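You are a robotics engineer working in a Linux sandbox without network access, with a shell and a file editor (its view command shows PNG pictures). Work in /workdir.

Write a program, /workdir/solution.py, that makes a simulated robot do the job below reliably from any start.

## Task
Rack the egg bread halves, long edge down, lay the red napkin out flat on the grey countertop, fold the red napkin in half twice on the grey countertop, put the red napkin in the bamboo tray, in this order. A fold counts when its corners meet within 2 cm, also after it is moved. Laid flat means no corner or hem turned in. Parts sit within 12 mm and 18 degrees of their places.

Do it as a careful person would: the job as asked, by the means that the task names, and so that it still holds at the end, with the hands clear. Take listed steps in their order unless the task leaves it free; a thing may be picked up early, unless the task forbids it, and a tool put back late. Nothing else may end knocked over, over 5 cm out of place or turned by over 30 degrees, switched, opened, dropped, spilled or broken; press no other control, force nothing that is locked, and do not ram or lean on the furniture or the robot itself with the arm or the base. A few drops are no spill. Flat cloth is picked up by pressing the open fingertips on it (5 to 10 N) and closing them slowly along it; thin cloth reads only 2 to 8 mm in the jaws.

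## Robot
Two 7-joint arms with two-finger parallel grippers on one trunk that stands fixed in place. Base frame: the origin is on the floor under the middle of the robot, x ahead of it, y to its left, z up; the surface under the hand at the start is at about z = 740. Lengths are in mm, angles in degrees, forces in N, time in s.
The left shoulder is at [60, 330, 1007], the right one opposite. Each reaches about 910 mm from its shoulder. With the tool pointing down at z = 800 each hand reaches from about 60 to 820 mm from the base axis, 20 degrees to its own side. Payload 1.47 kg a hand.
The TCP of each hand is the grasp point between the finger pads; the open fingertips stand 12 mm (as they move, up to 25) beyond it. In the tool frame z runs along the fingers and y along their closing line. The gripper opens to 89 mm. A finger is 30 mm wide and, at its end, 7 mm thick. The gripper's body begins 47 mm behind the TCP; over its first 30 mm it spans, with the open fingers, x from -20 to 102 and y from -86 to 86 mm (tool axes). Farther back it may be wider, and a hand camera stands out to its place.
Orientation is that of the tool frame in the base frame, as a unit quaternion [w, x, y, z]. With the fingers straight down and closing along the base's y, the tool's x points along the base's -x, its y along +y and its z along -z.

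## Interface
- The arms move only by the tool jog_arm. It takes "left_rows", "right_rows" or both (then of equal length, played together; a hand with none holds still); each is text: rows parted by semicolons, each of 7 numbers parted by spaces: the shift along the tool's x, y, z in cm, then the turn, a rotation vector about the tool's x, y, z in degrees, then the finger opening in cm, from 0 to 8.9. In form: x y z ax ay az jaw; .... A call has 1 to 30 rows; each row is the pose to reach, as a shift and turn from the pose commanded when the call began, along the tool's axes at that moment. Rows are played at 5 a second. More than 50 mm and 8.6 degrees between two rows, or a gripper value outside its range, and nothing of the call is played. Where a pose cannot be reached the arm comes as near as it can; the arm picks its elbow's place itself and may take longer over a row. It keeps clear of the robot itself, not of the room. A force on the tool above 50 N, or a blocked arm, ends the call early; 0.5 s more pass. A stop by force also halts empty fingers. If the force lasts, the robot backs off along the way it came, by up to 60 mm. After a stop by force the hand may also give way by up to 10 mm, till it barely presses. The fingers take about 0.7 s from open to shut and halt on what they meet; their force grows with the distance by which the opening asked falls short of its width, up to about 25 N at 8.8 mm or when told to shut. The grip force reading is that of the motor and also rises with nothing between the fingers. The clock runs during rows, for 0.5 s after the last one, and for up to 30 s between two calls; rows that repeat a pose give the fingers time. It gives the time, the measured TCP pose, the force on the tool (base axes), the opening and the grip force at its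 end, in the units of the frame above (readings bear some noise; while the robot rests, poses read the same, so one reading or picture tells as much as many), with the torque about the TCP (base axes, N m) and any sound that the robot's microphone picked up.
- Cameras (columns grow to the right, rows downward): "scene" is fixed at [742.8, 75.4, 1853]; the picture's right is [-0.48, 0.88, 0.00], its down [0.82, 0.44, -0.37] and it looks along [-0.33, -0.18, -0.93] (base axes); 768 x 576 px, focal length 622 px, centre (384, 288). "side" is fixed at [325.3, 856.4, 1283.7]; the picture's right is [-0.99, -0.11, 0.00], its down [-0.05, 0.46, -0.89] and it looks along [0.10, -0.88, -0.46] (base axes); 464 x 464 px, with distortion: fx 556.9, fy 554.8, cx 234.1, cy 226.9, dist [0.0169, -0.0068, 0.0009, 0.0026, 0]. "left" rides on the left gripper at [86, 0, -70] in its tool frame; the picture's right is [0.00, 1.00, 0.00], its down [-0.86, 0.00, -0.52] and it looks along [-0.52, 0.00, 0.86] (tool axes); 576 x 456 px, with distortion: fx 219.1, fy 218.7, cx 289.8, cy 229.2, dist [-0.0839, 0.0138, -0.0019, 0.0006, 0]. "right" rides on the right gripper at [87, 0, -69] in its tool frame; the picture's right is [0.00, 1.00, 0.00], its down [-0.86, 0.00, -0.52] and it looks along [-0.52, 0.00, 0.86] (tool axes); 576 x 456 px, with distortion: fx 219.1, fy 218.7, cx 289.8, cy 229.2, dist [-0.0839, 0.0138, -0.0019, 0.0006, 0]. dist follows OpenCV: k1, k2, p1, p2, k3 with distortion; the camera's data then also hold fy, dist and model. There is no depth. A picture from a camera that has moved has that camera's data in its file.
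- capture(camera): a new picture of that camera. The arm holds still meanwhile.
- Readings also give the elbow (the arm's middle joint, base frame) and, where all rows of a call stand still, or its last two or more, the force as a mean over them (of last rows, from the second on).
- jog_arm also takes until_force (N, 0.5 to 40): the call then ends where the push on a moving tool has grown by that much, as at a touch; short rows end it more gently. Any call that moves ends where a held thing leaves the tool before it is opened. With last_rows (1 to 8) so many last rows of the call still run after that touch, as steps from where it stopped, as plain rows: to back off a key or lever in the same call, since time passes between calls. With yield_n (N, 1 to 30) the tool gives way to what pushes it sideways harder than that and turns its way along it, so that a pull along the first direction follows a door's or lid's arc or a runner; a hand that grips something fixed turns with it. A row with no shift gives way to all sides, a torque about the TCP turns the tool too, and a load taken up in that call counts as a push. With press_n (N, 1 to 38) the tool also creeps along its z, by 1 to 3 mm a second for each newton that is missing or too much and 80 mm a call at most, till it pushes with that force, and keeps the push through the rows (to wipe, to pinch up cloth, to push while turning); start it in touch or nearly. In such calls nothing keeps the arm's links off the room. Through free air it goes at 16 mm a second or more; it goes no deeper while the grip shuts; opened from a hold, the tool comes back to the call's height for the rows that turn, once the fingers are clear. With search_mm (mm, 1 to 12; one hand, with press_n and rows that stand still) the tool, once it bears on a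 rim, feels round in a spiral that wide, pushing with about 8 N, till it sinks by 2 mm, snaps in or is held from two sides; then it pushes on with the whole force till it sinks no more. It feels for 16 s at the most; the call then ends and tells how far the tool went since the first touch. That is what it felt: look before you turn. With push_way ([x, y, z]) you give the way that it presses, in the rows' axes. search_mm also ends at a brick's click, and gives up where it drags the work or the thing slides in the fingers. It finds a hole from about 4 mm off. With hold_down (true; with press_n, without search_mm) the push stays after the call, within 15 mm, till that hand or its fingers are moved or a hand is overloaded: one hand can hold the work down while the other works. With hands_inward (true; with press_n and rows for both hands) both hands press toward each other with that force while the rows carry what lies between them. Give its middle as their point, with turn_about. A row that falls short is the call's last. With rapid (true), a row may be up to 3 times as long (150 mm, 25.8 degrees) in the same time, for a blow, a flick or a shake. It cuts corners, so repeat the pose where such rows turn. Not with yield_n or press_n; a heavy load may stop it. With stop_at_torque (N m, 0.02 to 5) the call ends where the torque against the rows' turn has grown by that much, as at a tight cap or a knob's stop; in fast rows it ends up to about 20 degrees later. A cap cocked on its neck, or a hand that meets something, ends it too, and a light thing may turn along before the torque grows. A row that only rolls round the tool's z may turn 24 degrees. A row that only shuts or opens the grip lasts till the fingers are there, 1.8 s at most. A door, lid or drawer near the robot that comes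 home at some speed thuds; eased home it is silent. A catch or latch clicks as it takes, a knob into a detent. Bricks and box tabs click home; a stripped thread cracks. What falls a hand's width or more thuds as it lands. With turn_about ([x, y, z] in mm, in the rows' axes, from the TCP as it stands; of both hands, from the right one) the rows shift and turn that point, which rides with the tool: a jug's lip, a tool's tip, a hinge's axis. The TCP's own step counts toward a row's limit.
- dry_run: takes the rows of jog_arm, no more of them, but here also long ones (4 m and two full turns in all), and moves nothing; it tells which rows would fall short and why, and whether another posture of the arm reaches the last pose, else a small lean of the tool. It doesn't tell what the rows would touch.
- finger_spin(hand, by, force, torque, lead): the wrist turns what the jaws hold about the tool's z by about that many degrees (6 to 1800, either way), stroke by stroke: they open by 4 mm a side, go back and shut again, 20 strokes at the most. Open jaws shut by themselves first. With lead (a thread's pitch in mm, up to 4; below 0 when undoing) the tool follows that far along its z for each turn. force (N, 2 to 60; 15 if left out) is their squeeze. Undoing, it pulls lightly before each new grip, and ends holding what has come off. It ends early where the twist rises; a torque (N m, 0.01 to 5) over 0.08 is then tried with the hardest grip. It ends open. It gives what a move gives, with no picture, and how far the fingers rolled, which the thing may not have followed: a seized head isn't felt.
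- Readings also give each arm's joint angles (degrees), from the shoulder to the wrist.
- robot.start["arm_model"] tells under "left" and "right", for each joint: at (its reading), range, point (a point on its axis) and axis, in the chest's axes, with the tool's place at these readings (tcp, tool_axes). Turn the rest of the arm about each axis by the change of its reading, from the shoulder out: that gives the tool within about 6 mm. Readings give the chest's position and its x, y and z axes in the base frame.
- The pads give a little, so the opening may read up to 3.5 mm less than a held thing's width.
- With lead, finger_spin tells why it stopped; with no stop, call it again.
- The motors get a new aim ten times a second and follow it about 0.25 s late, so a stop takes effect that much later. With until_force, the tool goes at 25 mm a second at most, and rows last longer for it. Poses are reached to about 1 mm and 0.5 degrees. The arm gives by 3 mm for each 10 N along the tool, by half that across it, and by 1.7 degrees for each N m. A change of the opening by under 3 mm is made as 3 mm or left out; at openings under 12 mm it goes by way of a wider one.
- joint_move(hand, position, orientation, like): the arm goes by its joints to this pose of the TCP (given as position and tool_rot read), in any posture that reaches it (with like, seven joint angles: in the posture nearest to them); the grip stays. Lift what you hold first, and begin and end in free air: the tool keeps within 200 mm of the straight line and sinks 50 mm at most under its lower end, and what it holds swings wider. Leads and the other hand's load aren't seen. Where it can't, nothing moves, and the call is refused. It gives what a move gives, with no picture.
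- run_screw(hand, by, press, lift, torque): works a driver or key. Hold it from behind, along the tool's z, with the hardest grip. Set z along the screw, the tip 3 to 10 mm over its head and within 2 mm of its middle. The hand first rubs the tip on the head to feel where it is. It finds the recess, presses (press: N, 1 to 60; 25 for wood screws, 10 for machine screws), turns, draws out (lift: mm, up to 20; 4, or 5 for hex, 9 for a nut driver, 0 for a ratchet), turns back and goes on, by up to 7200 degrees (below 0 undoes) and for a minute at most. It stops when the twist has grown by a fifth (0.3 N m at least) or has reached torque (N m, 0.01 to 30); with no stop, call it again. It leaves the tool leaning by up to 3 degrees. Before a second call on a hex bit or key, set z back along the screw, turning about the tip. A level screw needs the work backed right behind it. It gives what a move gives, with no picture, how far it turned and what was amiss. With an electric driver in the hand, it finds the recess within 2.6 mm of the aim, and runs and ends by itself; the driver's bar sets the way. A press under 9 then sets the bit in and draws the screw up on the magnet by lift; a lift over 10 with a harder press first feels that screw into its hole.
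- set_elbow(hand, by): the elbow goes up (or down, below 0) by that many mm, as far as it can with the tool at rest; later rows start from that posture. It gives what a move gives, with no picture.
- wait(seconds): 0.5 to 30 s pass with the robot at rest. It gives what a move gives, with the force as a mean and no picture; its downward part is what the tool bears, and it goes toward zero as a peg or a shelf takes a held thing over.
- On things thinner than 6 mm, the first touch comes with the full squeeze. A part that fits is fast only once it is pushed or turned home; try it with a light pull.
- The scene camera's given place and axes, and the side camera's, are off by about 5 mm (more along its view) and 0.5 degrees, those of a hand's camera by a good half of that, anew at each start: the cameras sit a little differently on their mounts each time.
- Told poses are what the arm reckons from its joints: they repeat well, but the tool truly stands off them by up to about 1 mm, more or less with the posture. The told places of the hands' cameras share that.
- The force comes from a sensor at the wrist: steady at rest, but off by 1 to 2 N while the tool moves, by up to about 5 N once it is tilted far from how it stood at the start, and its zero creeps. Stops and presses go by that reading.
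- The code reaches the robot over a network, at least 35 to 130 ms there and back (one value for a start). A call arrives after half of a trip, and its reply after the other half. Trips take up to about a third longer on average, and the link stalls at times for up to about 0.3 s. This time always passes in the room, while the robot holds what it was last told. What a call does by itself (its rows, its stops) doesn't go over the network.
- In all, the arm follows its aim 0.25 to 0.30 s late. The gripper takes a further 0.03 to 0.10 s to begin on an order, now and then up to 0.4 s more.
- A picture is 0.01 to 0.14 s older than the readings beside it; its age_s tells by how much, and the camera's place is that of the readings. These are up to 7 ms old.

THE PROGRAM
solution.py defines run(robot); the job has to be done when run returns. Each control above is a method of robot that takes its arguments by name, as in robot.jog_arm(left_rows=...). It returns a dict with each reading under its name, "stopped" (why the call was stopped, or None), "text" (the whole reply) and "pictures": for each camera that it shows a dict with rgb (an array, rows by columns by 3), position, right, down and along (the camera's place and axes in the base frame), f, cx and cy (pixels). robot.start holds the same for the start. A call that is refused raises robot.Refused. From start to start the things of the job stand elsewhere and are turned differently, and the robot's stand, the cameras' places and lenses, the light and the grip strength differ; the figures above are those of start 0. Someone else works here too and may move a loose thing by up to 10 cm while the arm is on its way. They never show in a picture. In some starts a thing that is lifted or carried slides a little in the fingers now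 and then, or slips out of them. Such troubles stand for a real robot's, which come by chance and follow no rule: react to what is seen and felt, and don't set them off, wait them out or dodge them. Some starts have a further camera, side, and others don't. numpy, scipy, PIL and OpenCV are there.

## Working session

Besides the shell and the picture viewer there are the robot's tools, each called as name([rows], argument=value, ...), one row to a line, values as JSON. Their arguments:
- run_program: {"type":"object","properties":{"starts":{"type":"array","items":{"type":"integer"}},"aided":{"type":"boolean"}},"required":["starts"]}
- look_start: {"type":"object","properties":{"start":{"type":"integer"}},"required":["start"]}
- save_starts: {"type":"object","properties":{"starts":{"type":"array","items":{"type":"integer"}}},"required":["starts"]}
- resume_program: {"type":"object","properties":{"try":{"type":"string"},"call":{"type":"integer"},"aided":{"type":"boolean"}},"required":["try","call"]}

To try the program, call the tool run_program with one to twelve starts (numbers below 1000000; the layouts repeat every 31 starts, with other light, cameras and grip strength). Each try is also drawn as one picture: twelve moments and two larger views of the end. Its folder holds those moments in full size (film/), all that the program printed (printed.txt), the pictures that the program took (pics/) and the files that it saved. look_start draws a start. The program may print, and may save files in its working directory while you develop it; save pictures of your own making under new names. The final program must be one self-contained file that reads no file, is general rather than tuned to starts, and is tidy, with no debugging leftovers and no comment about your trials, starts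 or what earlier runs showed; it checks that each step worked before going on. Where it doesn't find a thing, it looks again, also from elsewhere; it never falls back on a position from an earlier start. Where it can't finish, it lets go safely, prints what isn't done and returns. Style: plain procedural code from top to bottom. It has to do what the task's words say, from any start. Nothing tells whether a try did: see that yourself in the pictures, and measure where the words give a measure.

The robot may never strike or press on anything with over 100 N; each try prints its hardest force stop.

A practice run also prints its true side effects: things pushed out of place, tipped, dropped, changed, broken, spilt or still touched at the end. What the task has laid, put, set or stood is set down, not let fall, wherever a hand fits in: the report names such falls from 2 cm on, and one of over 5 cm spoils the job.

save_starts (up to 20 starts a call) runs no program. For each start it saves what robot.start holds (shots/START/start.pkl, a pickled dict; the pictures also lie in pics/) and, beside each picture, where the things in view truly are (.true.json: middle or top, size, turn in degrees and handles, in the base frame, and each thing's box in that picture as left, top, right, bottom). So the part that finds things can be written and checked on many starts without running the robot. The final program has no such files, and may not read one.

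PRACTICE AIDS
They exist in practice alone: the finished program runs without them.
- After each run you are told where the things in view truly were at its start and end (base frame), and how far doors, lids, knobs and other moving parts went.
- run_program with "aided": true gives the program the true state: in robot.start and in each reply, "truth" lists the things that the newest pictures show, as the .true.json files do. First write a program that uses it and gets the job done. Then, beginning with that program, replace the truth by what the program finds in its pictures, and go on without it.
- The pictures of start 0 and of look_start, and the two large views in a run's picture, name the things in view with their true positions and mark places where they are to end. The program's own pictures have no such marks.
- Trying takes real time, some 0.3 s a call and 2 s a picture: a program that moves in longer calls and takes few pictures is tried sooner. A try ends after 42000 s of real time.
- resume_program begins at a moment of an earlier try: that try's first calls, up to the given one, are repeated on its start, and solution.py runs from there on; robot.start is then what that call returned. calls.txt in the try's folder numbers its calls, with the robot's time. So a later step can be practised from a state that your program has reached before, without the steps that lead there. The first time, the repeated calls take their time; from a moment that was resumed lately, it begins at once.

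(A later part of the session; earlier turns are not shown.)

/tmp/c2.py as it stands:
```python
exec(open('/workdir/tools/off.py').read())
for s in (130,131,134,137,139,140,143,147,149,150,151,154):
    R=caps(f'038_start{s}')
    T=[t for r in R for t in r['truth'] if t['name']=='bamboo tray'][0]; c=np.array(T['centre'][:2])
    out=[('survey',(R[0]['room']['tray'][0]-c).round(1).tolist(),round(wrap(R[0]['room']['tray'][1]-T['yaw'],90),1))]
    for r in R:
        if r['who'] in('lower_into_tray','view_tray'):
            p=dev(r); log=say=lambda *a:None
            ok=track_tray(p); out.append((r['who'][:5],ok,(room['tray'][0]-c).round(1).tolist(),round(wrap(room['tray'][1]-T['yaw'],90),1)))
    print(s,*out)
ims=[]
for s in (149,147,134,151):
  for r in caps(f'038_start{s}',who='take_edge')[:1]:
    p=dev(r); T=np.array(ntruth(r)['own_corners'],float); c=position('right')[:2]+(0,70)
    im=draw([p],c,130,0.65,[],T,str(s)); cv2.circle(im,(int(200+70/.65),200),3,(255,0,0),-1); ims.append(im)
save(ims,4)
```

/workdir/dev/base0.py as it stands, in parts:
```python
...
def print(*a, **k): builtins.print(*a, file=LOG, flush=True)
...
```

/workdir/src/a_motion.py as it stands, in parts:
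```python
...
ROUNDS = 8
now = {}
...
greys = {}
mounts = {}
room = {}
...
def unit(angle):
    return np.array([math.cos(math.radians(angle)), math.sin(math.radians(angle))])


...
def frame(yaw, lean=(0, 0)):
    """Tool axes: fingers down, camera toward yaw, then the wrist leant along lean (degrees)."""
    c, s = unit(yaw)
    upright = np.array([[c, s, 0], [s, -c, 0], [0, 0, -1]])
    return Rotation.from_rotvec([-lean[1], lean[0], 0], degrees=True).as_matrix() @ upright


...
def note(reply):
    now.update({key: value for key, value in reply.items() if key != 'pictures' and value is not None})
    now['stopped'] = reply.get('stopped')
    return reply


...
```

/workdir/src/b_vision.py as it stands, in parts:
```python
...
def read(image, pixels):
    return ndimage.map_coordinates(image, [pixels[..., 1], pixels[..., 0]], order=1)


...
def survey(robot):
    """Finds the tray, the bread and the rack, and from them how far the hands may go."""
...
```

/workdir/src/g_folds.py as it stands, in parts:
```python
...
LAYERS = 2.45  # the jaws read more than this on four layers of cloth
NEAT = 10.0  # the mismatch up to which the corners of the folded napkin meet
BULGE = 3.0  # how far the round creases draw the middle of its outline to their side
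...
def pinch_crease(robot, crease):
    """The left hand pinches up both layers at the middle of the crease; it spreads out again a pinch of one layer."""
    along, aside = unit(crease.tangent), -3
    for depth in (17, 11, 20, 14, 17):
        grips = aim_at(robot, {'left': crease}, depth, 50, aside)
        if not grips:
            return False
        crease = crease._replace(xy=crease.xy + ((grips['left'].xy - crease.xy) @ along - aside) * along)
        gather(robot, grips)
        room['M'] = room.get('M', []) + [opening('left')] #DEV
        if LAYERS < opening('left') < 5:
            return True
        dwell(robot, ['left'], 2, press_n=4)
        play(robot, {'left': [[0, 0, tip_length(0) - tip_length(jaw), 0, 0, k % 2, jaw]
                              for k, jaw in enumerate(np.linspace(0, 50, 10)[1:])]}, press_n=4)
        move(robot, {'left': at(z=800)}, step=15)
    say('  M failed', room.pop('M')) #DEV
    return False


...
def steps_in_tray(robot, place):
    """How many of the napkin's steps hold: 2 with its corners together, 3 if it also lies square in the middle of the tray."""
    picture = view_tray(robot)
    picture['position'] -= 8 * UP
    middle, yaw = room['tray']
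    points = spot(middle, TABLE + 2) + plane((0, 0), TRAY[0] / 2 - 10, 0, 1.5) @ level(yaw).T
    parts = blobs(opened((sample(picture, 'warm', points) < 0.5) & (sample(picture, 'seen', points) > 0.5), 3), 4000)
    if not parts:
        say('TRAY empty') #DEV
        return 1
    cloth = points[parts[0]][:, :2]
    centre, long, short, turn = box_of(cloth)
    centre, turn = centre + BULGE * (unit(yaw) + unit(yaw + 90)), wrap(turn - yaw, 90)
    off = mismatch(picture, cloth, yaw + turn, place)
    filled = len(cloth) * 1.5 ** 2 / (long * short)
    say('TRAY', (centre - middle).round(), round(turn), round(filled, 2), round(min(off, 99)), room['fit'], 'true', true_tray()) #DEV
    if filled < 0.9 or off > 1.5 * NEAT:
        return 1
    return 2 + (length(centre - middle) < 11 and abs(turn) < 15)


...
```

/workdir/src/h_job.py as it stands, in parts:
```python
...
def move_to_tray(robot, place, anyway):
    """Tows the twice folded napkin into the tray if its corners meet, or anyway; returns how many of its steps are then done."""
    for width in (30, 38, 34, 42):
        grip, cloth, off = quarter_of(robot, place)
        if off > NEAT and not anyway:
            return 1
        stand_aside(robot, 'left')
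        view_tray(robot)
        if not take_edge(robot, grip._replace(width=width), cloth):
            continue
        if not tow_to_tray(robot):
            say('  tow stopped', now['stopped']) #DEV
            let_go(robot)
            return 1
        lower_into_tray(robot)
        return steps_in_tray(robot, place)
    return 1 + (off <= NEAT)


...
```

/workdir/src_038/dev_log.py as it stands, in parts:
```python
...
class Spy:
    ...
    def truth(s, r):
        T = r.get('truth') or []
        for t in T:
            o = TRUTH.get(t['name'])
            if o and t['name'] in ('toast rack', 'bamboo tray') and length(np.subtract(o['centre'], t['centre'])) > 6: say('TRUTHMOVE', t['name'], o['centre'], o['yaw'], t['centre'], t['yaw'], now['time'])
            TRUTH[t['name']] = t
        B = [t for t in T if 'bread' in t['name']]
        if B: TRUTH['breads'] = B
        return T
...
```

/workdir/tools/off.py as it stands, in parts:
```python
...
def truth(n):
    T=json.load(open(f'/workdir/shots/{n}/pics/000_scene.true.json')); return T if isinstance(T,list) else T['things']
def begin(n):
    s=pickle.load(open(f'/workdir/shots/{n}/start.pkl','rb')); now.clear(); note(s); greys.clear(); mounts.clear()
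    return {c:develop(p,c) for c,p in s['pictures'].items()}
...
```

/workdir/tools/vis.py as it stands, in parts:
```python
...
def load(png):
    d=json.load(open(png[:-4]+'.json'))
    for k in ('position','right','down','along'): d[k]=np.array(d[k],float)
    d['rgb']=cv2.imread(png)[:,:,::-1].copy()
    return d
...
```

View /workdir/view/a.png

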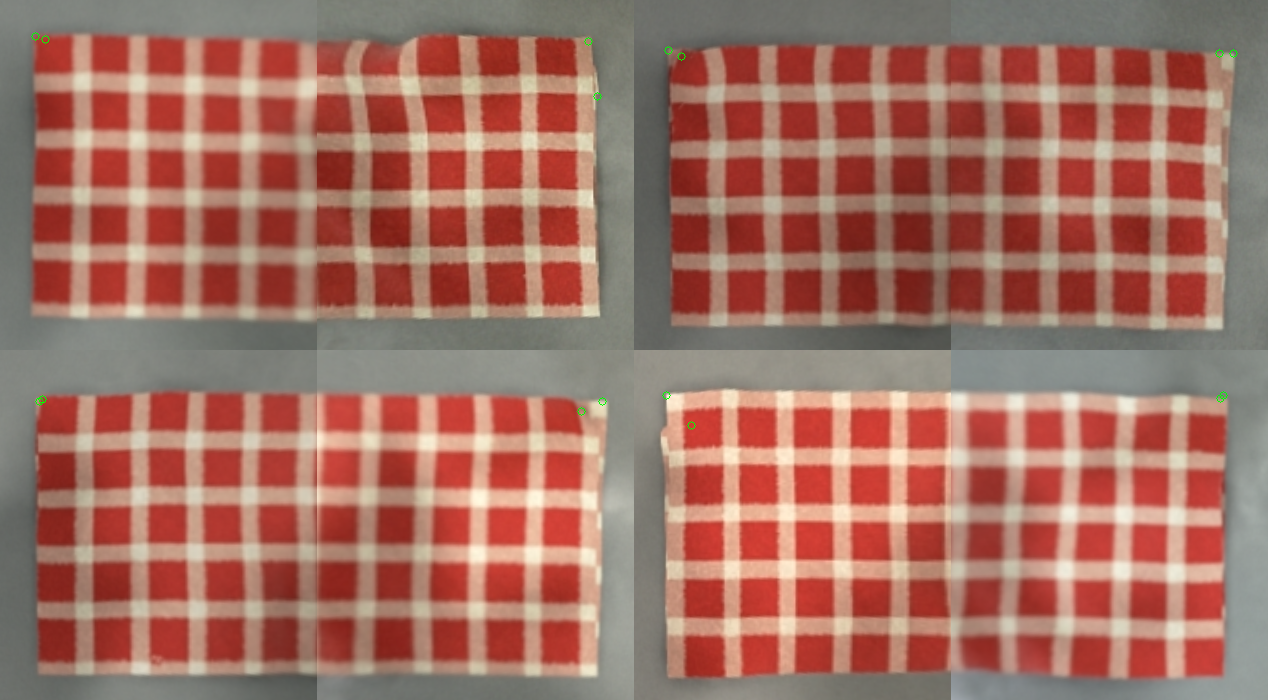

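```bash
cd /workdir; python3 - <<'E'
def sub(f,a,b):
    s=open(f).read(); assert s.count(a)==1,(f,a,s.count(a)); open(f,'w').write(s.replace(a,b))
G='src/g_folds.py'
sub(G,"unit(crease.tangent), -3\n","unit(crease.tangent), -5.5\n")
sub(G,"NEAT = 10.0","NEAT = 13.0")
sub(G,"off > 1.5 * NEAT","off > NEAT")
E
cat > dev/g2.py <<'E'
CAP = 3900; ROUNDS = 1
E
cat > tools/final.sh <<'E'
#!/bin/bash
cd /workdir; cat src/0_head.txt src/[a-c]_*.py src/[e-y]_*.py | grep -v '#DEV$' > ${1:-solution.py}; python3 -m py_compile ${1:-solution.py} && wc -l ${1:-solution.py}
E
chmod +x tools/final.sh
cat > src/0_head.txt <<'E'
"""Racks the bread halves, lays the napkin out flat, folds it twice and puts it in the tray.

Everything is found in the robot's pictures. Each step is checked, by a look or by the jaws, and done again if it failed.
Lengths are in mm and angles in degrees, in the base frame.
"""
E
tools/final.sh /tmp/final.py; grep -n "say(\|log(\|DEV" /tmp/final.py; tools/b.sh dev/g2.py; python3 tools/chk.py
cat > /tmp/c6.py <<'E'
exec(open('/workdir/tools/off.py').read())
log=say=lambda *a:None
class Rb:
    Refused=Exception
bad=0
for n in range(0,40,1):
    s=pickle.load(open(f'/workdir/shots/{n}/start.pkl','rb')); now.clear(); note(s); greys.clear(); mounts.clear(); room.clear()
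    rb=Rb(); rb.start=s
    T={t['name']:t for t in truth(n)}
    try: survey(rb)
    except Exception as e: print(n,'needs search',repr(e)[:50]); continue
    print(n,(room['tray'][0]-T['bamboo tray']['centre'][:2]).round(),(room['rack'][0]-T['toast rack']['centre'][:2]).round(),len(room['breads']),end=' | ')
E
python3 /tmp/c6.py; python3 /tmp/c2.py | cut -c1-220
```

```text
1618 /tmp/final.py
353:    picture.update(hue=np.log(rgb[..., :2] / rgb[..., 1:]), light=np.log(rgb.max(-1)), seen=np.ones_like(rgb[..., 0]))
374:                   tone=np.log1p(10 * ramp(red + yellow / 2, 0, 1.2)) / math.log(11) * ramp(2 * red + 0.2 - yellow, 0, 0.1))
898:    return (np.log1p(np.interp(pale, [0, 1, 2], [8.8, 2.6, 1.1]) * ramp(depth, -2.6, 2.6)) / math.log(11)).astype(np.float32)
1737 solution.py
unused restore
unused START
0 [ 0. -1.] [ -6. -13.] 4 | 1 [-2.  2.] [-12.  -5.] 4 | 2 [-4. -2.] [-2.  1.] 4 | 3 [-3. -0.] [-2. -2.] 4 | 4 [-2. -0.] [ 4. -2.] 4 | 5 [-2. -2.] [ 1. -2.] 4 | 6 [-3.  0.] [-2. -1.] 4 | 7 [-1. -2.] [0. 2.] 4 | 8 [-4. -3.] [-2. -1.] 4 | 9 [-2. -1.] [2. 1.] 4 | 10 [-2. -2.] [ 1. -0.] 4 | 11 [-3. -2.] [ 1. -3.] 4 | 12 [1. 1.] [ 2. -1.] 4 | 13 [-2. -0.] [-6. -8.] 4 | 14 [ 0. -6.] [21. -6.] 4 | 15 [-5. -2.] [-1. -3.] 4 | 16 [-1. -1.] [ 1. -1.] 4 | 17 [-2.  0.] [-0. -1.] 4 | 18 [-3. -3.] [ 0. -2.] 4 | 19 [ 1. -1.] [ 2. -1.] 4 | 20 [-0. -2.] [-3. -2.] 4 | 21 [ 1. -1.] [ 1. -1.] 4 | 22 [ 2. -0.] [ 2. -1.] 4 | 23 [-3. -1.] [-2. -1.] 4 | 24 [-4. -2.] [-1. -4.] 4 | 25 [-4. -3.] [ -8. -12.] 4 | 26 [-4. -2.] [-2. -1.] 4 | 27 [ 1. -2.] [ 7. -3.] 4 | 28 [0. 1.] [ 0. -2.] 4 | 29 [-1. -1.] [-0.  5.] 4 | 30 [-4.  0.] [-2. -1.] 4 | 31 [-1. -0.] [-0. -2.] 4 | 32 [-2. -0.] [-0. -0.] 4 | 33 [-3.  0.] [0. 1.] 4 | 34 [-4. -2.] [-3. -1.] 4 | 35 [-1. -1.] [4. 5.] 4 | 36 [-2. -2.] [ 2. -2.]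 4 | 37 [ 1. -1.] [ 1. -2.] 4 | 38 [-3. -2.] [-2.  2.] 4 | 39 [-2. -2.] [ 1. -2.] 4 | 130 ('survey', [-2.5, 3.9], np.float64(-1.2)) ('lower', np.True_, [-14.9, -1.9], np.float64(-0.1)) ('view_', np.True_, [1.1, -4.3], np.float64(-0.5))
131 ('survey', [-0.2, -0.8], np.float64(0.0))
134 ('survey', [-0.2, -1.2], np.float64(0.4)) ('lower', np.True_, [3.4, -3.6], np.float64(-0.8)) ('view_', np.True_, [0.5, 3.4], np.float64(0.0))
137 ('survey', [-3.1, -1.6], np.float64(0.1)) ('lower', np.True_, [0.9, -3.6], np.float64(-1.0)) ('view_', np.True_, [-0.6, 1.3], np.float64(-0.2))
139 ('survey', [-2.8, 0.4], np.float64(0.4)) ('lower', np.True_, [-0.8, 0.4], np.float64(0.0)) ('view_', np.True_, [-1.2, 3.1], np.float64(-0.4))
140 ('survey', [-1.5, -2.2], np.float64(-0.4))
143 ('survey', [-1.8, 1.1], np.float64(-0.1))
147 ('survey', [-1.6, 1.2], np.float64(-0.2)) ('lower', np.True_, [2.1, -2.9], np.float64(-1.0)) ('view_', np.True_, [0.6, 3.4], np.float64(0.1))
149 ('survey', [-4.2, -3.1], np.float64(-0.5))
150 ('survey', [1.5, -5.7], np.float64(0.4))
151 ('survey', [-1.9, -1.9], np.float64(0.9)) ('lower', np.True_, [-0.4, -4.9], np.float64(-0.6)) ('view_', np.True_, [-0.8, 1.2], np.float64(0.5))
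154 ('survey', [-1.4, -4.1], np.float64(0.8))
```

run_program(starts=[161,170,178,181,180,169,176,177,179,173,172,171], aided=true)

```text
start 161: the program ran to its end; ended at 517 s after 283 calls; force stops 0; side effects: none; picture: runs/039_start161/film.png
truly, at the start (base frame, mm): toast rack middle [694.0, -312.0, 761.0], turned 120.0 degrees; egg bread half middle [295.0, -9.0, 748.0], turned 20.0 degrees; egg bread half middle [312.0, -163.0, 748.0], turned -110.0 degrees; egg bread half middle [406.0, -141.0, 748.0], turned 106.0 degrees; egg bread half middle [604.0, -139.0, 748.0], turned -81.0 degrees; red napkin middle [477.0, 77.0, 753.0], its own corners [[436.0, 42.0, 741.0], [382.0, 112.0, 741.0], [465.0, 225.0, 741.0], [607.0, -10.0, 741.0]], 38% lying open; grey countertop top [548.0, 253.0, 740.0], turned 90.0 degrees; napkin tray top [329.0, -362.0, 745.0], turned -88.0 degrees; bamboo tray middle [329.0, -362.0, 755.0], turned -88.0 degrees
truly, at the end (base frame, mm): toast rack middle [692.0, -313.0, 761.0], turned 120.0 degrees; egg bread half middle [704.0, -306.0, 771.0], turned -60.0 degrees; egg bread half middle [660.0, -330.0, 771.0], turned 120.0 degrees; egg bread half middle [682.0, -317.0, 771.0], turned -60.0 degrees; egg bread half middle [725.0, -293.0, 771.0], turned 120.0 degrees; red napkin middle [484.0, 54.0, 742.0], its own corners [[565.0, 155.0, 741.0], [564.0, 122.0, 743.0], [570.0, 102.0, 744.0], [569.0, 134.0, 741.0]], 29% lying open; grey countertop top [548.0, 253.0, 740.0], turned 90.0 degrees; napkin tray top [329.0, -362.0, 745.0], turned -88.0 degrees; bamboo tray middle [329.0, -362.0, 755.0], turned -88.0 degrees
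  pick 11 64.3
bread 0 203.1
flat 0.38 +2 0.98 [90, 86, 88, 86] (329, 742)
half 340 170 [0.87, 0.91] [4, 6]
  M [4.4] E 2.4
  M  E 2.7
quarter 99 (192, 171, []) -3 48 [[-2,26,0],[-3,-8,2],[3,-22,2],[2,4,0]]
  edge 2.0
quarter 99 (196, 171, []) -3 50 [[-2,26,0],[-3,-7,2],[2,-24,3],[2,5,0]]
  edge 0.0
quarter 99 (198, 171, []) -3 51 [[-2,26,0],[-3,-7,2],[2,-25,2],[2,5,0]]
  edge 0.0
quarter 99 (200, 171, []) -3 52 [[-2,26,0],[-3,-6,2],[3,-26,2],[2,6,0]]
  edge 0.0
Not done: fold it twice; put it in the tray
elbow (112, 'rack_breads')

start 170: the program ran to its end; ended at 536 s after 289 calls; force stops 0; side effects: none; picture: runs/039_start170/film.png
truly, at the start (base frame, mm): toast rack middle [563.0, -347.0, 761.0], turned 134.0 degrees; egg bread half middle [286.0, -11.0, 748.0], turned -124.0 degrees; egg bread half middle [347.0, -178.0, 748.0], turned -108.0 degrees; egg bread half middle [449.0, -172.0, 748.0], turned -98.0 degrees; egg bread half middle [575.0, -142.0, 748.0], turned 153.0 degrees; red napkin middle [455.0, 63.0, 756.0], its own corners [[423.0, 23.0, 740.0], [369.0, 86.0, 741.0], [438.0, 157.0, 741.0], [567.0, -31.0, 743.0]], 35% lying open; grey countertop top [548.0, 253.0, 740.0], turned 90.0 degrees; napkin tray top [350.0, -360.0, 745.0], turned -90.0 degrees; bamboo tray middle [350.0, -360.0, 755.0], turned -90.0 degrees
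truly, at the end (base frame, mm): toast rack middle [563.0, -347.0, 761.0], turned 134.0 degrees; egg bread half middle [554.0, -356.0, 771.0], turned 135.0 degrees; egg bread half middle [537.0, -375.0, 771.0], turned -46.0 degrees; egg bread half middle [572.0, -337.0, 771.0], turned 135.0 degrees; egg bread half middle [592.0, -319.0, 771.0], turned 134.0 degrees; red napkin middle [347.0, -359.0, 748.0], its own corners [[425.0, -277.0, 751.0], [425.0, -280.0, 746.0], [424.0, -280.0, 746.0], [422.0, -279.0, 747.0]], 26% lying open; grey countertop top [548.0, 253.0, 740.0], turned 90.0 degrees; napkin tray top [350.0, -360.0, 745.0], turned -90.0 degrees; bamboo tray middle [350.0, -360.0, 755.0], turned -90.0 degrees
  pick 0 45.2
bread 0 184.2
flat 0.35 +1 0.88 -2 0.98 W 0.98 +2 0.99 +2 0.99 [84, 89, 87, 83] (330, 752)
half 336 170 [0.85, 0.92] [2, 6]
  M [2.9] E 2.9
quarter 5 (175, 169, ([0.0, -5.0], 0.91)) -4 14 [[2,4,5],[2,-9,0],[-2,1,0],[-3,4,0]]
  edge 3.5
TRAY [-4. -3.] 1 0.97 4 (175, 171, ([-2.0, -2.0], 0.95)) true 6 [[76,80,6],[76,77,1],[75,77,1],[73,78,2]] [-3.  1.] 760.0
Done.
elbow (109, 'together')

start 178: the program ran to its end; ended at 574 s after 310 calls; force stops 0; side effects: none; picture: runs/039_start178/film.png
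truly, at the start (base frame, mm): toast rack middle [661.0, -321.0, 761.0], turned 133.0 degrees; egg bread half middle [320.0, -57.0, 748.0], turned 119.0 degrees; egg bread half middle [827.0, -33.0, 748.0], turned -53.0 degrees; egg bread half middle [484.0, -130.0, 748.0], turned -107.0 degrees; egg bread half middle [705.0, -37.0, 748.0], turned -172.0 degrees; red napkin middle [534.0, 72.0, 761.0], its own corners [[485.0, 69.0, 740.0], [449.0, 135.0, 741.0], [553.0, 143.0, 742.0], [559.0, -54.0, 741.0]], 27% lying open; grey countertop top [598.0, 253.0, 740.0], turned 90.0 degrees; napkin tray top [424.0, -347.0, 745.0], turned -95.0 degrees; bamboo tray middle [424.0, -347.0, 755.0], turned -95.0 degrees
truly, at the end (base frame, mm): toast rack middle [660.0, -322.0, 761.0], turned 134.0 degrees; egg bread half middle [631.0, -344.0, 771.0], turned -46.0 degrees; egg bread half middle [688.0, -295.0, 771.0], turned -46.0 degrees; egg bread half middle [651.0, -329.0, 771.0], turned 133.0 degrees; egg bread half middle [672.0, -312.0, 771.0], turned 134.0 degrees; red napkin middle [426.0, -349.0, 748.0], its own corners [[512.0, -281.0, 746.0], [506.0, -273.0, 746.0], [513.0, -276.0, 750.0], [516.0, -278.0, 750.0]], 27% lying open; grey countertop top [598.0, 253.0, 740.0], turned 90.0 degrees; napkin tray top [424.0, -347.0, 745.0], turned -95.0 degrees; bamboo tray middle [424.0, -347.0, 755.0], turned -95.0 degrees
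bread 0 191.8
  again [0.0]
flat 0.27 +1 0.33 +1 0.65 -2 0.97 W 0.97 W 0.94 +2 0.99 [89, 89, 87, 82] (329, 742)
half 338 170 [0.9, 0.87] [3, 3]
  M [2.8] E 3.2
quarter 9 (173, 172, ([-0.0, -9.0], 0.93)) -2 16 [[1,-6,0],[-8,6,0],[2,3,3],[5,-3,3]]
  edge 3.2
TRAY [ 4. -7.] 0 0.97 8 (178, 170, ([-1.0, -6.0], 0.94)) true 12 [[83,73,1],[76,80,1],[84,78,5],[87,76,5]] [ 2. -2.] 759.0
Done.
elbow (115, 'rack_breads')

start 181: the program ran to its end; ended at 579 s after 309 calls; force stops 0; side effects: none; picture: runs/039_start181/film.png
truly, at the start (base frame, mm): toast rack middle [719.0, -312.0, 761.0], turned -152.0 degrees; egg bread half middle [371.0, -98.0, 748.0], turned -152.0 degrees; egg bread half middle [471.0, -135.0, 748.0], turned -92.0 degrees; egg bread half middle [550.0, -115.0, 748.0], turned -100.0 degrees; egg bread half middle [792.0, -101.0, 748.0], turned -144.0 degrees; red napkin middle [541.0, 57.0, 757.0], its own corners [[499.0, 20.0, 741.0], [431.0, 85.0, 755.0], [507.0, 139.0, 743.0], [652.0, -12.0, 741.0]], 30% lying open; grey countertop top [648.0, 253.0, 740.0], turned 90.0 degrees; napkin tray top [494.0, -348.0, 745.0], turned -90.0 degrees; bamboo tray middle [494.0, -348.0, 755.0], turned -90.0 degrees
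truly, at the end (base frame, mm): toast rack middle [719.0, -312.0, 761.0], turned -152.0 degrees; egg bread half middle [700.0, -277.0, 771.0], turned -152.0 degrees; egg bread half middle [713.0, -301.0, 771.0], turned -152.0 degrees; egg bread half middle [724.0, -324.0, 771.0], turned -152.0 degrees; egg bread half middle [738.0, -346.0, 771.0], turned -151.0 degrees; red napkin middle [520.0, 35.0, 742.0], its own corners [[596.0, 123.0, 741.0], [597.0, 111.0, 746.0], [594.0, 108.0, 741.0], [591.0, 127.0, 741.0]], 27% lying open; grey countertop top [648.0, 253.0, 740.0], turned 90.0 degrees; napkin tray top [494.0, -348.0, 745.0], turned -90.0 degrees; bamboo tray middle [494.0, -348.0, 755.0], turned -90.0 degrees
bread 0 178.8
flat 0.3 -2 0.59 +2 0.94 -2 1.0 [89, 81, 87, 87] (330, 743)
half 342 170 [0.81, 0.91] [5, 6]
  M [2.8] E 3.2
quarter 15 (182, 177, ([-1.0, -15.0], 0.91)) -2 20 [[4,5,0],[5,-4,5],[-4,-10,0],[-6,10,0]]
  edge 1.6
quarter 15 (181, 175, ([-1.0, -15.0], 0.93)) 4 20 [[2,6,0],[4,-4,6],[-2,-10,0],[-5,10,0]]
  edge 1.6
quarter 17 (181, 174, ([-2.0, -16.0], 0.93)) 4 19 [[2,6,0],[3,-6,5],[-2,-10,0],[-4,10,0]]
  edge 1.6
quarter 18 (183, 173, ([-2.0, -17.0], 0.94)) 4 19 [[2,6,0],[2,-6,5],[0,-10,0],[-4,9,0]]
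  edge 1.6
Not done: fold it twice; put it in the tray
elbow (94, 'rack_breads')

start 180: the program ran to its end; ended at 443 s after 239 calls; force stops 0; side effects: none; picture: runs/039_start180/film.png
truly, at the start (base frame, mm): toast rack middle [585.0, -844.0, 761.0], turned 97.0 degrees; egg bread half middle [272.0, -542.0, 748.0], turned -81.0 degrees; egg bread half middle [351.0, -627.0, 748.0], turned -88.0 degrees; egg bread half middle [762.0, -501.0, 748.0], turned -46.0 degrees; egg bread half middle [536.0, -639.0, 748.0], turned 30.0 degrees; red napkin middle [470.0, -405.0, 757.0], its own corners [[414.0, -424.0, 741.0], [382.0, -362.0, 757.0], [480.0, -279.0, 741.0], [555.0, -511.0, 741.0]], 34% lying open; grey countertop top [548.0, -247.0, 740.0], turned 90.0 degrees; napkin tray top [328.0, -866.0, 745.0], turned -91.0 degrees; bamboo tray middle [328.0, -866.0, 755.0], turned -91.0 degrees
truly, at the end (base frame, mm): toast rack middle [585.0, -844.0, 761.0], turned 97.0 degrees; egg bread half middle [624.0, -838.0, 771.0], turned -83.0 degrees; egg bread half middle [597.0, -844.0, 771.0], turned -83.0 degrees; egg bread half middle [547.0, -850.0, 771.0], turned -84.0 degrees; egg bread half middle [572.0, -848.0, 771.0], turned -84.0 degrees; red napkin middle [326.0, -864.0, 747.0], its own corners [[403.0, -786.0, 746.0], [400.0, -781.0, 746.0], [407.0, -782.0, 749.0], [406.0, -785.0, 749.0]], 26% lying open; grey countertop top [548.0, -247.0, 740.0], turned 90.0 degrees; napkin tray top [328.0, -866.0, 745.0], turned -91.0 degrees; bamboo tray middle [328.0, -866.0, 755.0], turned -91.0 degrees
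bread 0 187.5
  one hand right [ 479. -315.]
flat 0.34 0.83 +2 0.98 [89, 88, 88, 87] (328, 742)
half 344 170 [0.9, 0.72] [6, 10]
  M [4.0] E 2.9
quarter 8 (174, 173, ([-3.0, -7.0], 0.91)) -3 11 [[-1,-6,0],[-6,4,0],[4,3,2],[2,-1,3]]
  edge 2.9
TRAY [-1. -1.] 2 0.98 4 (174, 168, ([-2.0, -4.0], 0.94)) true 8 [[73,79,1],[70,84,1],[77,83,4],[76,80,4]] [-2.  2.] 759.0
Done.

start 169: the program ran to its end; ended at 453 s after 244 calls; force stops 0; side effects: none; picture: runs/039_start169/film.png
truly, at the start (base frame, mm): toast rack middle [720.0, -511.0, 761.0], turned 109.0 degrees; egg bread half middle [408.0, -196.0, 748.0], turned -106.0 degrees; egg bread half middle [471.0, -319.0, 748.0], turned -91.0 degrees; egg bread half middle [555.0, -340.0, 748.0], turned -64.0 degrees; egg bread half middle [776.0, -282.0, 748.0], turned -122.0 degrees; red napkin middle [621.0, -168.0, 760.0], its own corners [[588.0, -197.0, 740.0], [532.0, -127.0, 745.0], [662.0, -79.0, 774.0], [733.0, -246.0, 749.0]], 24% lying open; grey countertop top [648.0, 53.0, 740.0], turned 90.0 degrees; napkin tray top [466.0, -557.0, 745.0], turned -95.0 degrees; bamboo tray middle [466.0, -557.0, 755.0], turned -95.0 degrees
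truly, at the end (base frame, mm): toast rack middle [720.0, -511.0, 761.0], turned 109.0 degrees; egg bread half middle [680.0, -520.0, 771.0], turned 108.0 degrees; egg bread half middle [759.0, -496.0, 771.0], turned 109.0 degrees; egg bread half middle [709.0, -514.0, 771.0], turned -71.0 degrees; egg bread half middle [733.0, -504.0, 771.0], turned 109.0 degrees; red napkin middle [464.0, -555.0, 748.0], its own corners [[551.0, -483.0, 747.0], [552.0, -483.0, 748.0], [549.0, -487.0, 749.0], [547.0, -485.0, 746.0]], 26% lying open; grey countertop top [648.0, 53.0, 740.0], turned 90.0 degrees; napkin tray top [466.0, -557.0, 745.0], turned -95.0 degrees; bamboo tray middle [466.0, -557.0, 755.0], turned -95.0 degrees
  in 0 short 31 tilt 0 0
  pick -1 44.8
bread 0 206.9
flat 0.24 +2 0.8 -2 0.98 [88, 90, 83, 87] (327, 741)
half 340 170 [0.82, 0.84] [5, 7]
  M [3.2] E 2.9
quarter 11 (173, 173, ([-0.0, -11.0], 0.91)) -7 18 [[0,4,0],[1,8,1],[0,-2,2],[-2,-10,0]]
  edge 3.6
TRAY [-3. -1.] -1 0.97 5 (176, 168, ([0.0, -3.0], 0.93)) true 6 [[78,78,2],[79,78,3],[77,74,4],[75,75,1]] [-2.  2.] 761.0
Done.

start 176: the program ran to its end; ended at 504 s after 266 calls; force stops 0; side effects: none; picture: runs/039_start176/film.png
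truly, at the start (base frame, mm): toast rack middle [621.0, -379.0, 761.0], turned -117.0 degrees; egg bread half middle [260.0, -158.0, 748.0], turned -102.0 degrees; egg bread half middle [352.0, -172.0, 748.0], turned -103.0 degrees; egg bread half middle [514.0, -160.0, 748.0], turned -90.0 degrees; egg bread half middle [704.0, -153.0, 748.0], turned -144.0 degrees; red napkin middle [438.0, 36.0, 755.0], its own corners [[405.0, 9.0, 741.0], [343.0, 61.0, 741.0], [394.0, 154.0, 741.0], [540.0, -10.0, 741.0]], 33% lying open; grey countertop top [548.0, 203.0, 740.0], turned 90.0 degrees; napkin tray top [352.0, -399.0, 745.0], turned -96.0 degrees; bamboo tray middle [352.0, -399.0, 755.0], turned -96.0 degrees
truly, at the end (base frame, mm): toast rack middle [620.0, -378.0, 761.0], turned -117.0 degrees; egg bread half middle [587.0, -362.0, 771.0], turned -117.0 degrees; egg bread half middle [610.0, -375.0, 771.0], turned -117.0 degrees; egg bread half middle [630.0, -385.0, 771.0], turned -117.0 degrees; egg bread half middle [655.0, -397.0, 771.0], turned -117.0 degrees; red napkin middle [355.0, -398.0, 748.0], its own corners [[444.0, -333.0, 746.0], [446.0, -330.0, 749.0], [445.0, -326.0, 747.0], [436.0, -327.0, 747.0]], 26% lying open; grey countertop top [548.0, 203.0, 740.0], turned 90.0 degrees; napkin tray top [352.0, -399.0, 745.0], turned -96.0 degrees; bamboo tray middle [352.0, -399.0, 755.0], turned -96.0 degrees
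  pick 0 49.3
  in 3 short 5 tilt 0 0
bread 0 193.5
flat 0.33 -2 0.46 +2 0.77 +2 0.97 [85, 89, 87, 83] (327, 749)
half 340 170 [0.89, 0.79] [7, 9]
  M [2.9] E 2.9
quarter 11 (172, 170, ([2.0, -11.0], 0.91)) -4 15 [[1,-8,0],[5,-2,2],[3,7,1],[-8,3,0]]
  edge 3.5
TRAY [ 4. -3.] -1 0.96 9 (180, 170, ([-2.0, -5.0], 0.94)) true 11 [[86,72,1],[87,75,4],[86,79,2],[77,77,2]] [3. 1.] 761.0
Done.
elbow (106, 'rack_breads')

start 177: the program ran to its end; ended at 648 s after 342 calls; force stops 0; side effects: none; picture: runs/039_start177/film.png
truly, at the start (base frame, mm): toast rack middle [589.0, -378.0, 761.0], turned 175.0 degrees; egg bread half middle [259.0, -130.0, 748.0], turned -87.0 degrees; egg bread half middle [364.0, -222.0, 748.0], turned 121.0 degrees; egg bread half middle [480.0, -227.0, 748.0], turned -73.0 degrees; egg bread half middle [707.0, -123.0, 748.0], turned 30.0 degrees; red napkin middle [482.0, 64.0, 756.0], its own corners [[438.0, 25.0, 741.0], [416.0, 104.0, 788.0], [441.0, 203.0, 741.0], [587.0, 29.0, 741.0]], 34% lying open; grey countertop top [548.0, 203.0, 740.0], turned 90.0 degrees; napkin tray top [337.0, -406.0, 745.0], turned -91.0 degrees; bamboo tray middle [337.0, -406.0, 755.0], turned -91.0 degrees
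truly, at the end (base frame, mm): toast rack middle [589.0, -378.0, 761.0], turned 175.0 degrees; egg bread half middle [591.0, -339.0, 771.0], turned 174.0 degrees; egg bread half middle [588.0, -365.0, 771.0], turned -5.0 degrees; egg bread half middle [588.0, -390.0, 771.0], turned -5.0 degrees; egg bread half middle [584.0, -416.0, 771.0], turned -5.0 degrees; red napkin middle [493.0, 45.0, 743.0], its own corners [[583.0, 111.0, 748.0], [578.0, 111.0, 741.0], [579.0, 123.0, 741.0], [570.0, 124.0, 751.0]], 27% lying open; grey countertop top [548.0, 203.0, 740.0], turned 90.0 degrees; napkin tray top [337.0, -406.0, 745.0], turned -91.0 degrees; bamboo tray middle [337.0, -406.0, 755.0], turned -91.0 degrees
  pick 0 45.3
bread 0 197.5
flat 0.34 +1 0.98 -2 0.98 W 0.97 W 0.97 +2 1.0 [86, 87, 88, 87] (329, 741)
half 344 170 [0.77, 0.91] [5, 5]
  M [2.7] E 2.7
quarter 15 (180, 174, ([-1.0, -15.0], 0.92)) -4 18 [[5,-6,7],[0,-7,0],[1,5,0],[-7,7,9]]
  edge 0.0
quarter 15 (183, 176, ([-0.0, -15.0], 0.94)) -5 19 [[6,-6,7],[0,-7,0],[2,5,0],[-8,7,10]]
  edge 0.0
quarter 14 (183, 175, ([-0.0, -14.0], 0.94)) -5 18 [[5,-6,7],[0,-6,0],[1,6,0],[-7,7,10]]
  edge 0.0
quarter 14 (184, 175, ([-1.0, -14.0], 0.93)) -6 18 [[5,-6,7],[1,-6,0],[1,6,0],[-7,6,10]]
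  edge 0.0
Not done: fold it twice; put it in the tray
elbow (105, 'rack_breads')

start 179: the program ran to its end; ended at 507 s after 301 calls; force stops 0; side effects: none; picture: runs/039_start179/film.png
truly, at the start (base frame, mm): toast rack middle [726.0, -446.0, 761.0], turned 88.0 degrees; egg bread half middle [380.0, -102.0, 748.0], turned 106.0 degrees; egg bread half middle [442.0, -220.0, 748.0], turned 85.0 degrees; egg bread half middle [540.0, -225.0, 748.0], turned 47.0 degrees; egg bread half middle [770.0, -208.0, 748.0], turned 116.0 degrees; red napkin middle [584.0, -50.0, 754.0], its own corners [[541.0, -82.0, 741.0], [491.0, -11.0, 741.0], [593.0, 107.0, 741.0], [687.0, -145.0, 741.0]], 37% lying open; grey countertop top [648.0, 153.0, 740.0], turned 90.0 degrees; napkin tray top [451.0, -418.0, 745.0], turned -80.0 degrees; bamboo tray middle [451.0, -418.0, 755.0], turned -80.0 degrees
truly, at the end (base frame, mm): toast rack middle [726.0, -446.0, 761.0], turned 88.0 degrees; egg bread half middle [767.0, -447.0, 771.0], turned 88.0 degrees; egg bread half middle [688.0, -446.0, 771.0], turned 88.0 degrees; egg bread half middle [716.0, -445.0, 771.0], turned 88.0 degrees; egg bread half middle [739.0, -446.0, 771.0], turned -92.0 degrees; red napkin middle [461.0, 45.0, 742.0], its own corners [[535.0, 136.0, 741.0], [535.0, 137.0, 742.0], [541.0, 116.0, 743.0], [542.0, 114.0, 741.0]], 27% lying open; grey countertop top [648.0, 153.0, 740.0], turned 90.0 degrees; napkin tray top [451.0, -418.0, 745.0], turned -80.0 degrees; bamboo tray middle [451.0, -418.0, 755.0], turned -80.0 degrees
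  pick 0 45.2
  in 2 short 11 tilt 0 0
bread 0 186.6
flat 0.37 +2 0.98 [92, 88, 90, 91] (330, 744)
half 340 170 [0.86, 0.9] [2, 7]
  M [8.1, 2.3, 2.9] E 3.2
quarter 19 (182, 170, ([-1.0, -19.0], 0.92)) 0 25 [[-2,10,0],[-2,10,1],[2,-8,2],[3,-14,0]]
  edge 0.0
quarter 21 (184, 172, ([-3.0, -20.0], 0.92)) 2 25 [[-2,10,0],[-2,11,1],[2,-8,2],[4,-13,0]]
  edge 0.0
quarter 20 (185, 171, ([-2.0, -20.0], 0.92)) 2 24 [[-3,10,0],[-3,10,1],[2,-8,2],[3,-12,0]]
  edge 0.0
quarter 22 (186, 171, ([-3.0, -21.0], 0.92)) 2 24 [[-2,10,0],[-4,11,1],[2,-9,2],[4,-12,0]]
  edge 0.0
Not done: fold it twice; put it in the tray
elbow (78, 'rack_breads')

start 173: the program ran to its end; ended at 620 s after 315 calls; force stops 0; side effects: napkin is still touched; picture: runs/039_start173/film.png
truly, at the start (base frame, mm): toast rack middle [774.0, -316.0, 761.0], turned -95.0 degrees; egg bread half middle [304.0, -139.0, 748.0], turned -82.0 degrees; egg bread half middle [382.0, -172.0, 748.0], turned -96.0 degrees; egg bread half middle [501.0, -163.0, 748.0], turned 123.0 degrees; egg bread half middle [595.0, -198.0, 748.0], turned 90.0 degrees; red napkin middle [551.0, -5.0, 754.0], its own corners [[514.0, -48.0, 741.0], [452.0, 9.0, 743.0], [554.0, 118.0, 741.0], [669.0, -70.0, 741.0]], 34% lying open; grey countertop top [598.0, 203.0, 740.0], turned 90.0 degrees; napkin tray top [404.0, -402.0, 745.0], turned -83.0 degrees; bamboo tray middle [404.0, -402.0, 755.0], turned -83.0 degrees
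truly, at the end (base frame, mm): toast rack middle [774.0, -316.0, 761.0], turned -95.0 degrees; egg bread half middle [736.0, -312.0, 771.0], turned -96.0 degrees; egg bread half middle [763.0, -317.0, 771.0], turned -95.0 degrees; egg bread half middle [789.0, -317.0, 771.0], turned -95.0 degrees; egg bread half middle [814.0, -320.0, 771.0], turned 85.0 degrees; red napkin middle [477.0, 1.0, 750.0], its own corners [[549.0, 76.0, 746.0], [555.0, 66.0, 741.0], [556.0, 87.0, 741.0], [542.0, 89.0, 743.0]], 23% lying open; grey countertop top [598.0, 203.0, 740.0], turned 90.0 degrees; napkin tray top [404.0, -402.0, 745.0], turned -83.0 degrees; bamboo tray middle [404.0, -402.0, 755.0], turned -83.0 degrees
  in 2 short 5 tilt 0 4
  in 3 short 15 tilt 0 9
bread 0 182.3
flat 0.34 +2 0.89 -2 0.98 W 0.98 W 0.97 +2 0.99 +2 1.0 +2 0.99 +2 0.99 [88, 90, 89, 79] (326, 745)
half 340 168 [0.82, 0.92] [4, 9]
  M [2.3, 3.9] E 2.3
  M  E 2.8
EXC TimeoutError('cap') [('together', 1042), ('move', 223), ('play', 181), ('f', 1692)]
elbow (132, 'rack_breads')

start 172: the program ran to its end; ended at 544 s after 320 calls; force stops 0; side effects: none; picture: runs/039_start172/film.png
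truly, at the start (base frame, mm): toast rack middle [612.0, -385.0, 761.0], turned 117.0 degrees; egg bread half middle [322.0, -188.0, 748.0], turned -136.0 degrees; egg bread half middle [431.0, -190.0, 748.0], turned -88.0 degrees; egg bread half middle [504.0, -210.0, 748.0], turned 96.0 degrees; egg bread half middle [714.0, -204.0, 748.0], turned -161.0 degrees; red napkin middle [514.0, 26.0, 758.0], its own corners [[456.0, 29.0, 741.0], [420.0, 88.0, 741.0], [543.0, 111.0, 741.0], [569.0, -114.0, 744.0]], 31% lying open; grey countertop top [598.0, 203.0, 740.0], turned 90.0 degrees; napkin tray top [400.0, -410.0, 745.0], turned -90.0 degrees; bamboo tray middle [400.0, -410.0, 755.0], turned -90.0 degrees
truly, at the end (base frame, mm): toast rack middle [611.0, -385.0, 761.0], turned 117.0 degrees; egg bread half middle [580.0, -404.0, 771.0], turned 117.0 degrees; egg bread half middle [601.0, -388.0, 771.0], turned 117.0 degrees; egg bread half middle [623.0, -379.0, 771.0], turned -63.0 degrees; egg bread half middle [647.0, -369.0, 771.0], turned 117.0 degrees; red napkin middle [453.0, 60.0, 742.0], its own corners [[512.0, -107.0, 742.0], [508.0, -117.0, 741.0], [550.0, 217.0, 741.0], [551.0, 205.0, 742.0]], 50% lying open; grey countertop top [598.0, 203.0, 740.0], turned 90.0 degrees; napkin tray top [400.0, -410.0, 745.0], turned -90.0 degrees; bamboo tray middle [400.0, -410.0, 755.0], turned -90.0 degrees
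bread 0 179.8
flat 0.31 -1 0.48 +1 0.77 +2 1.0 [88, 88, 88, 88] (330, 741)
half 336 170 [0.88, 0.88] [3, 5]
  M failed [1.9, 2.3, 2.3, 2.3, 2.3]
half 336 176 [0.79, 0.69] [8, 9]
  M failed [2.3, 2.3, 2.3, 2.3, 2.3]
Not done: fold it twice; put it in the tray
elbow (107, 'rack_breads')

start 171: the program ran to its end; ended at 524 s after 284 calls; force stops 0; side effects: none; picture: runs/039_start171/film.png
truly, at the start (base frame, mm): toast rack middle [684.0, -419.0, 761.0], turned -52.0 degrees; egg bread half middle [257.0, -259.0, 748.0], turned -157.0 degrees; egg bread half middle [353.0, -220.0, 748.0], turned -92.0 degrees; egg bread half middle [436.0, -233.0, 748.0], turned -83.0 degrees; egg bread half middle [647.0, -223.0, 748.0], turned 65.0 degrees; red napkin middle [443.0, 1.0, 761.0], its own corners [[414.0, -40.0, 741.0], [382.0, 42.0, 789.0], [391.0, 67.0, 751.0], [532.0, -49.0, 741.0]], 24% lying open; grey countertop top [548.0, 153.0, 740.0], turned 90.0 degrees; napkin tray top [340.0, -452.0, 745.0], turned -84.0 degrees; bamboo tray middle [340.0, -452.0, 755.0], turned -84.0 degrees
truly, at the end (base frame, mm): toast rack middle [684.0, -419.0, 761.0], turned -52.0 degrees; egg bread half middle [655.0, -442.0, 771.0], turned 128.0 degrees; egg bread half middle [673.0, -427.0, 771.0], turned 128.0 degrees; egg bread half middle [695.0, -410.0, 771.0], turned 128.0 degrees; egg bread half middle [713.0, -391.0, 771.0], turned -52.0 degrees; red napkin middle [461.0, 76.0, 743.0], its own corners [[554.0, 228.0, 742.0], [505.0, -97.0, 742.0], [505.0, -99.0, 741.0], [552.0, 231.0, 742.0]], 47% lying open; grey countertop top [548.0, 153.0, 740.0], turned 90.0 degrees; napkin tray top [340.0, -452.0, 745.0], turned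 -84.0 degrees; bamboo tray middle [340.0, -452.0, 755.0], turned -84.0 degrees
  in 1 short 33 tilt 0 0
bread 0 183.4
flat 0.24 +0 0.88 -2 0.98 W 0.98 W 0.97 +2 1.0 +2 1.0 [92, 91, 88, 84] (331, 741)
half 340 168 [0.87, 0.89] [3, 7]
  NO AIM left (0.63, [-7.0, -11.0])
half 335 183 [0.8, 0.83] [2, 4]
Not done: fold it twice; put it in the tray
```

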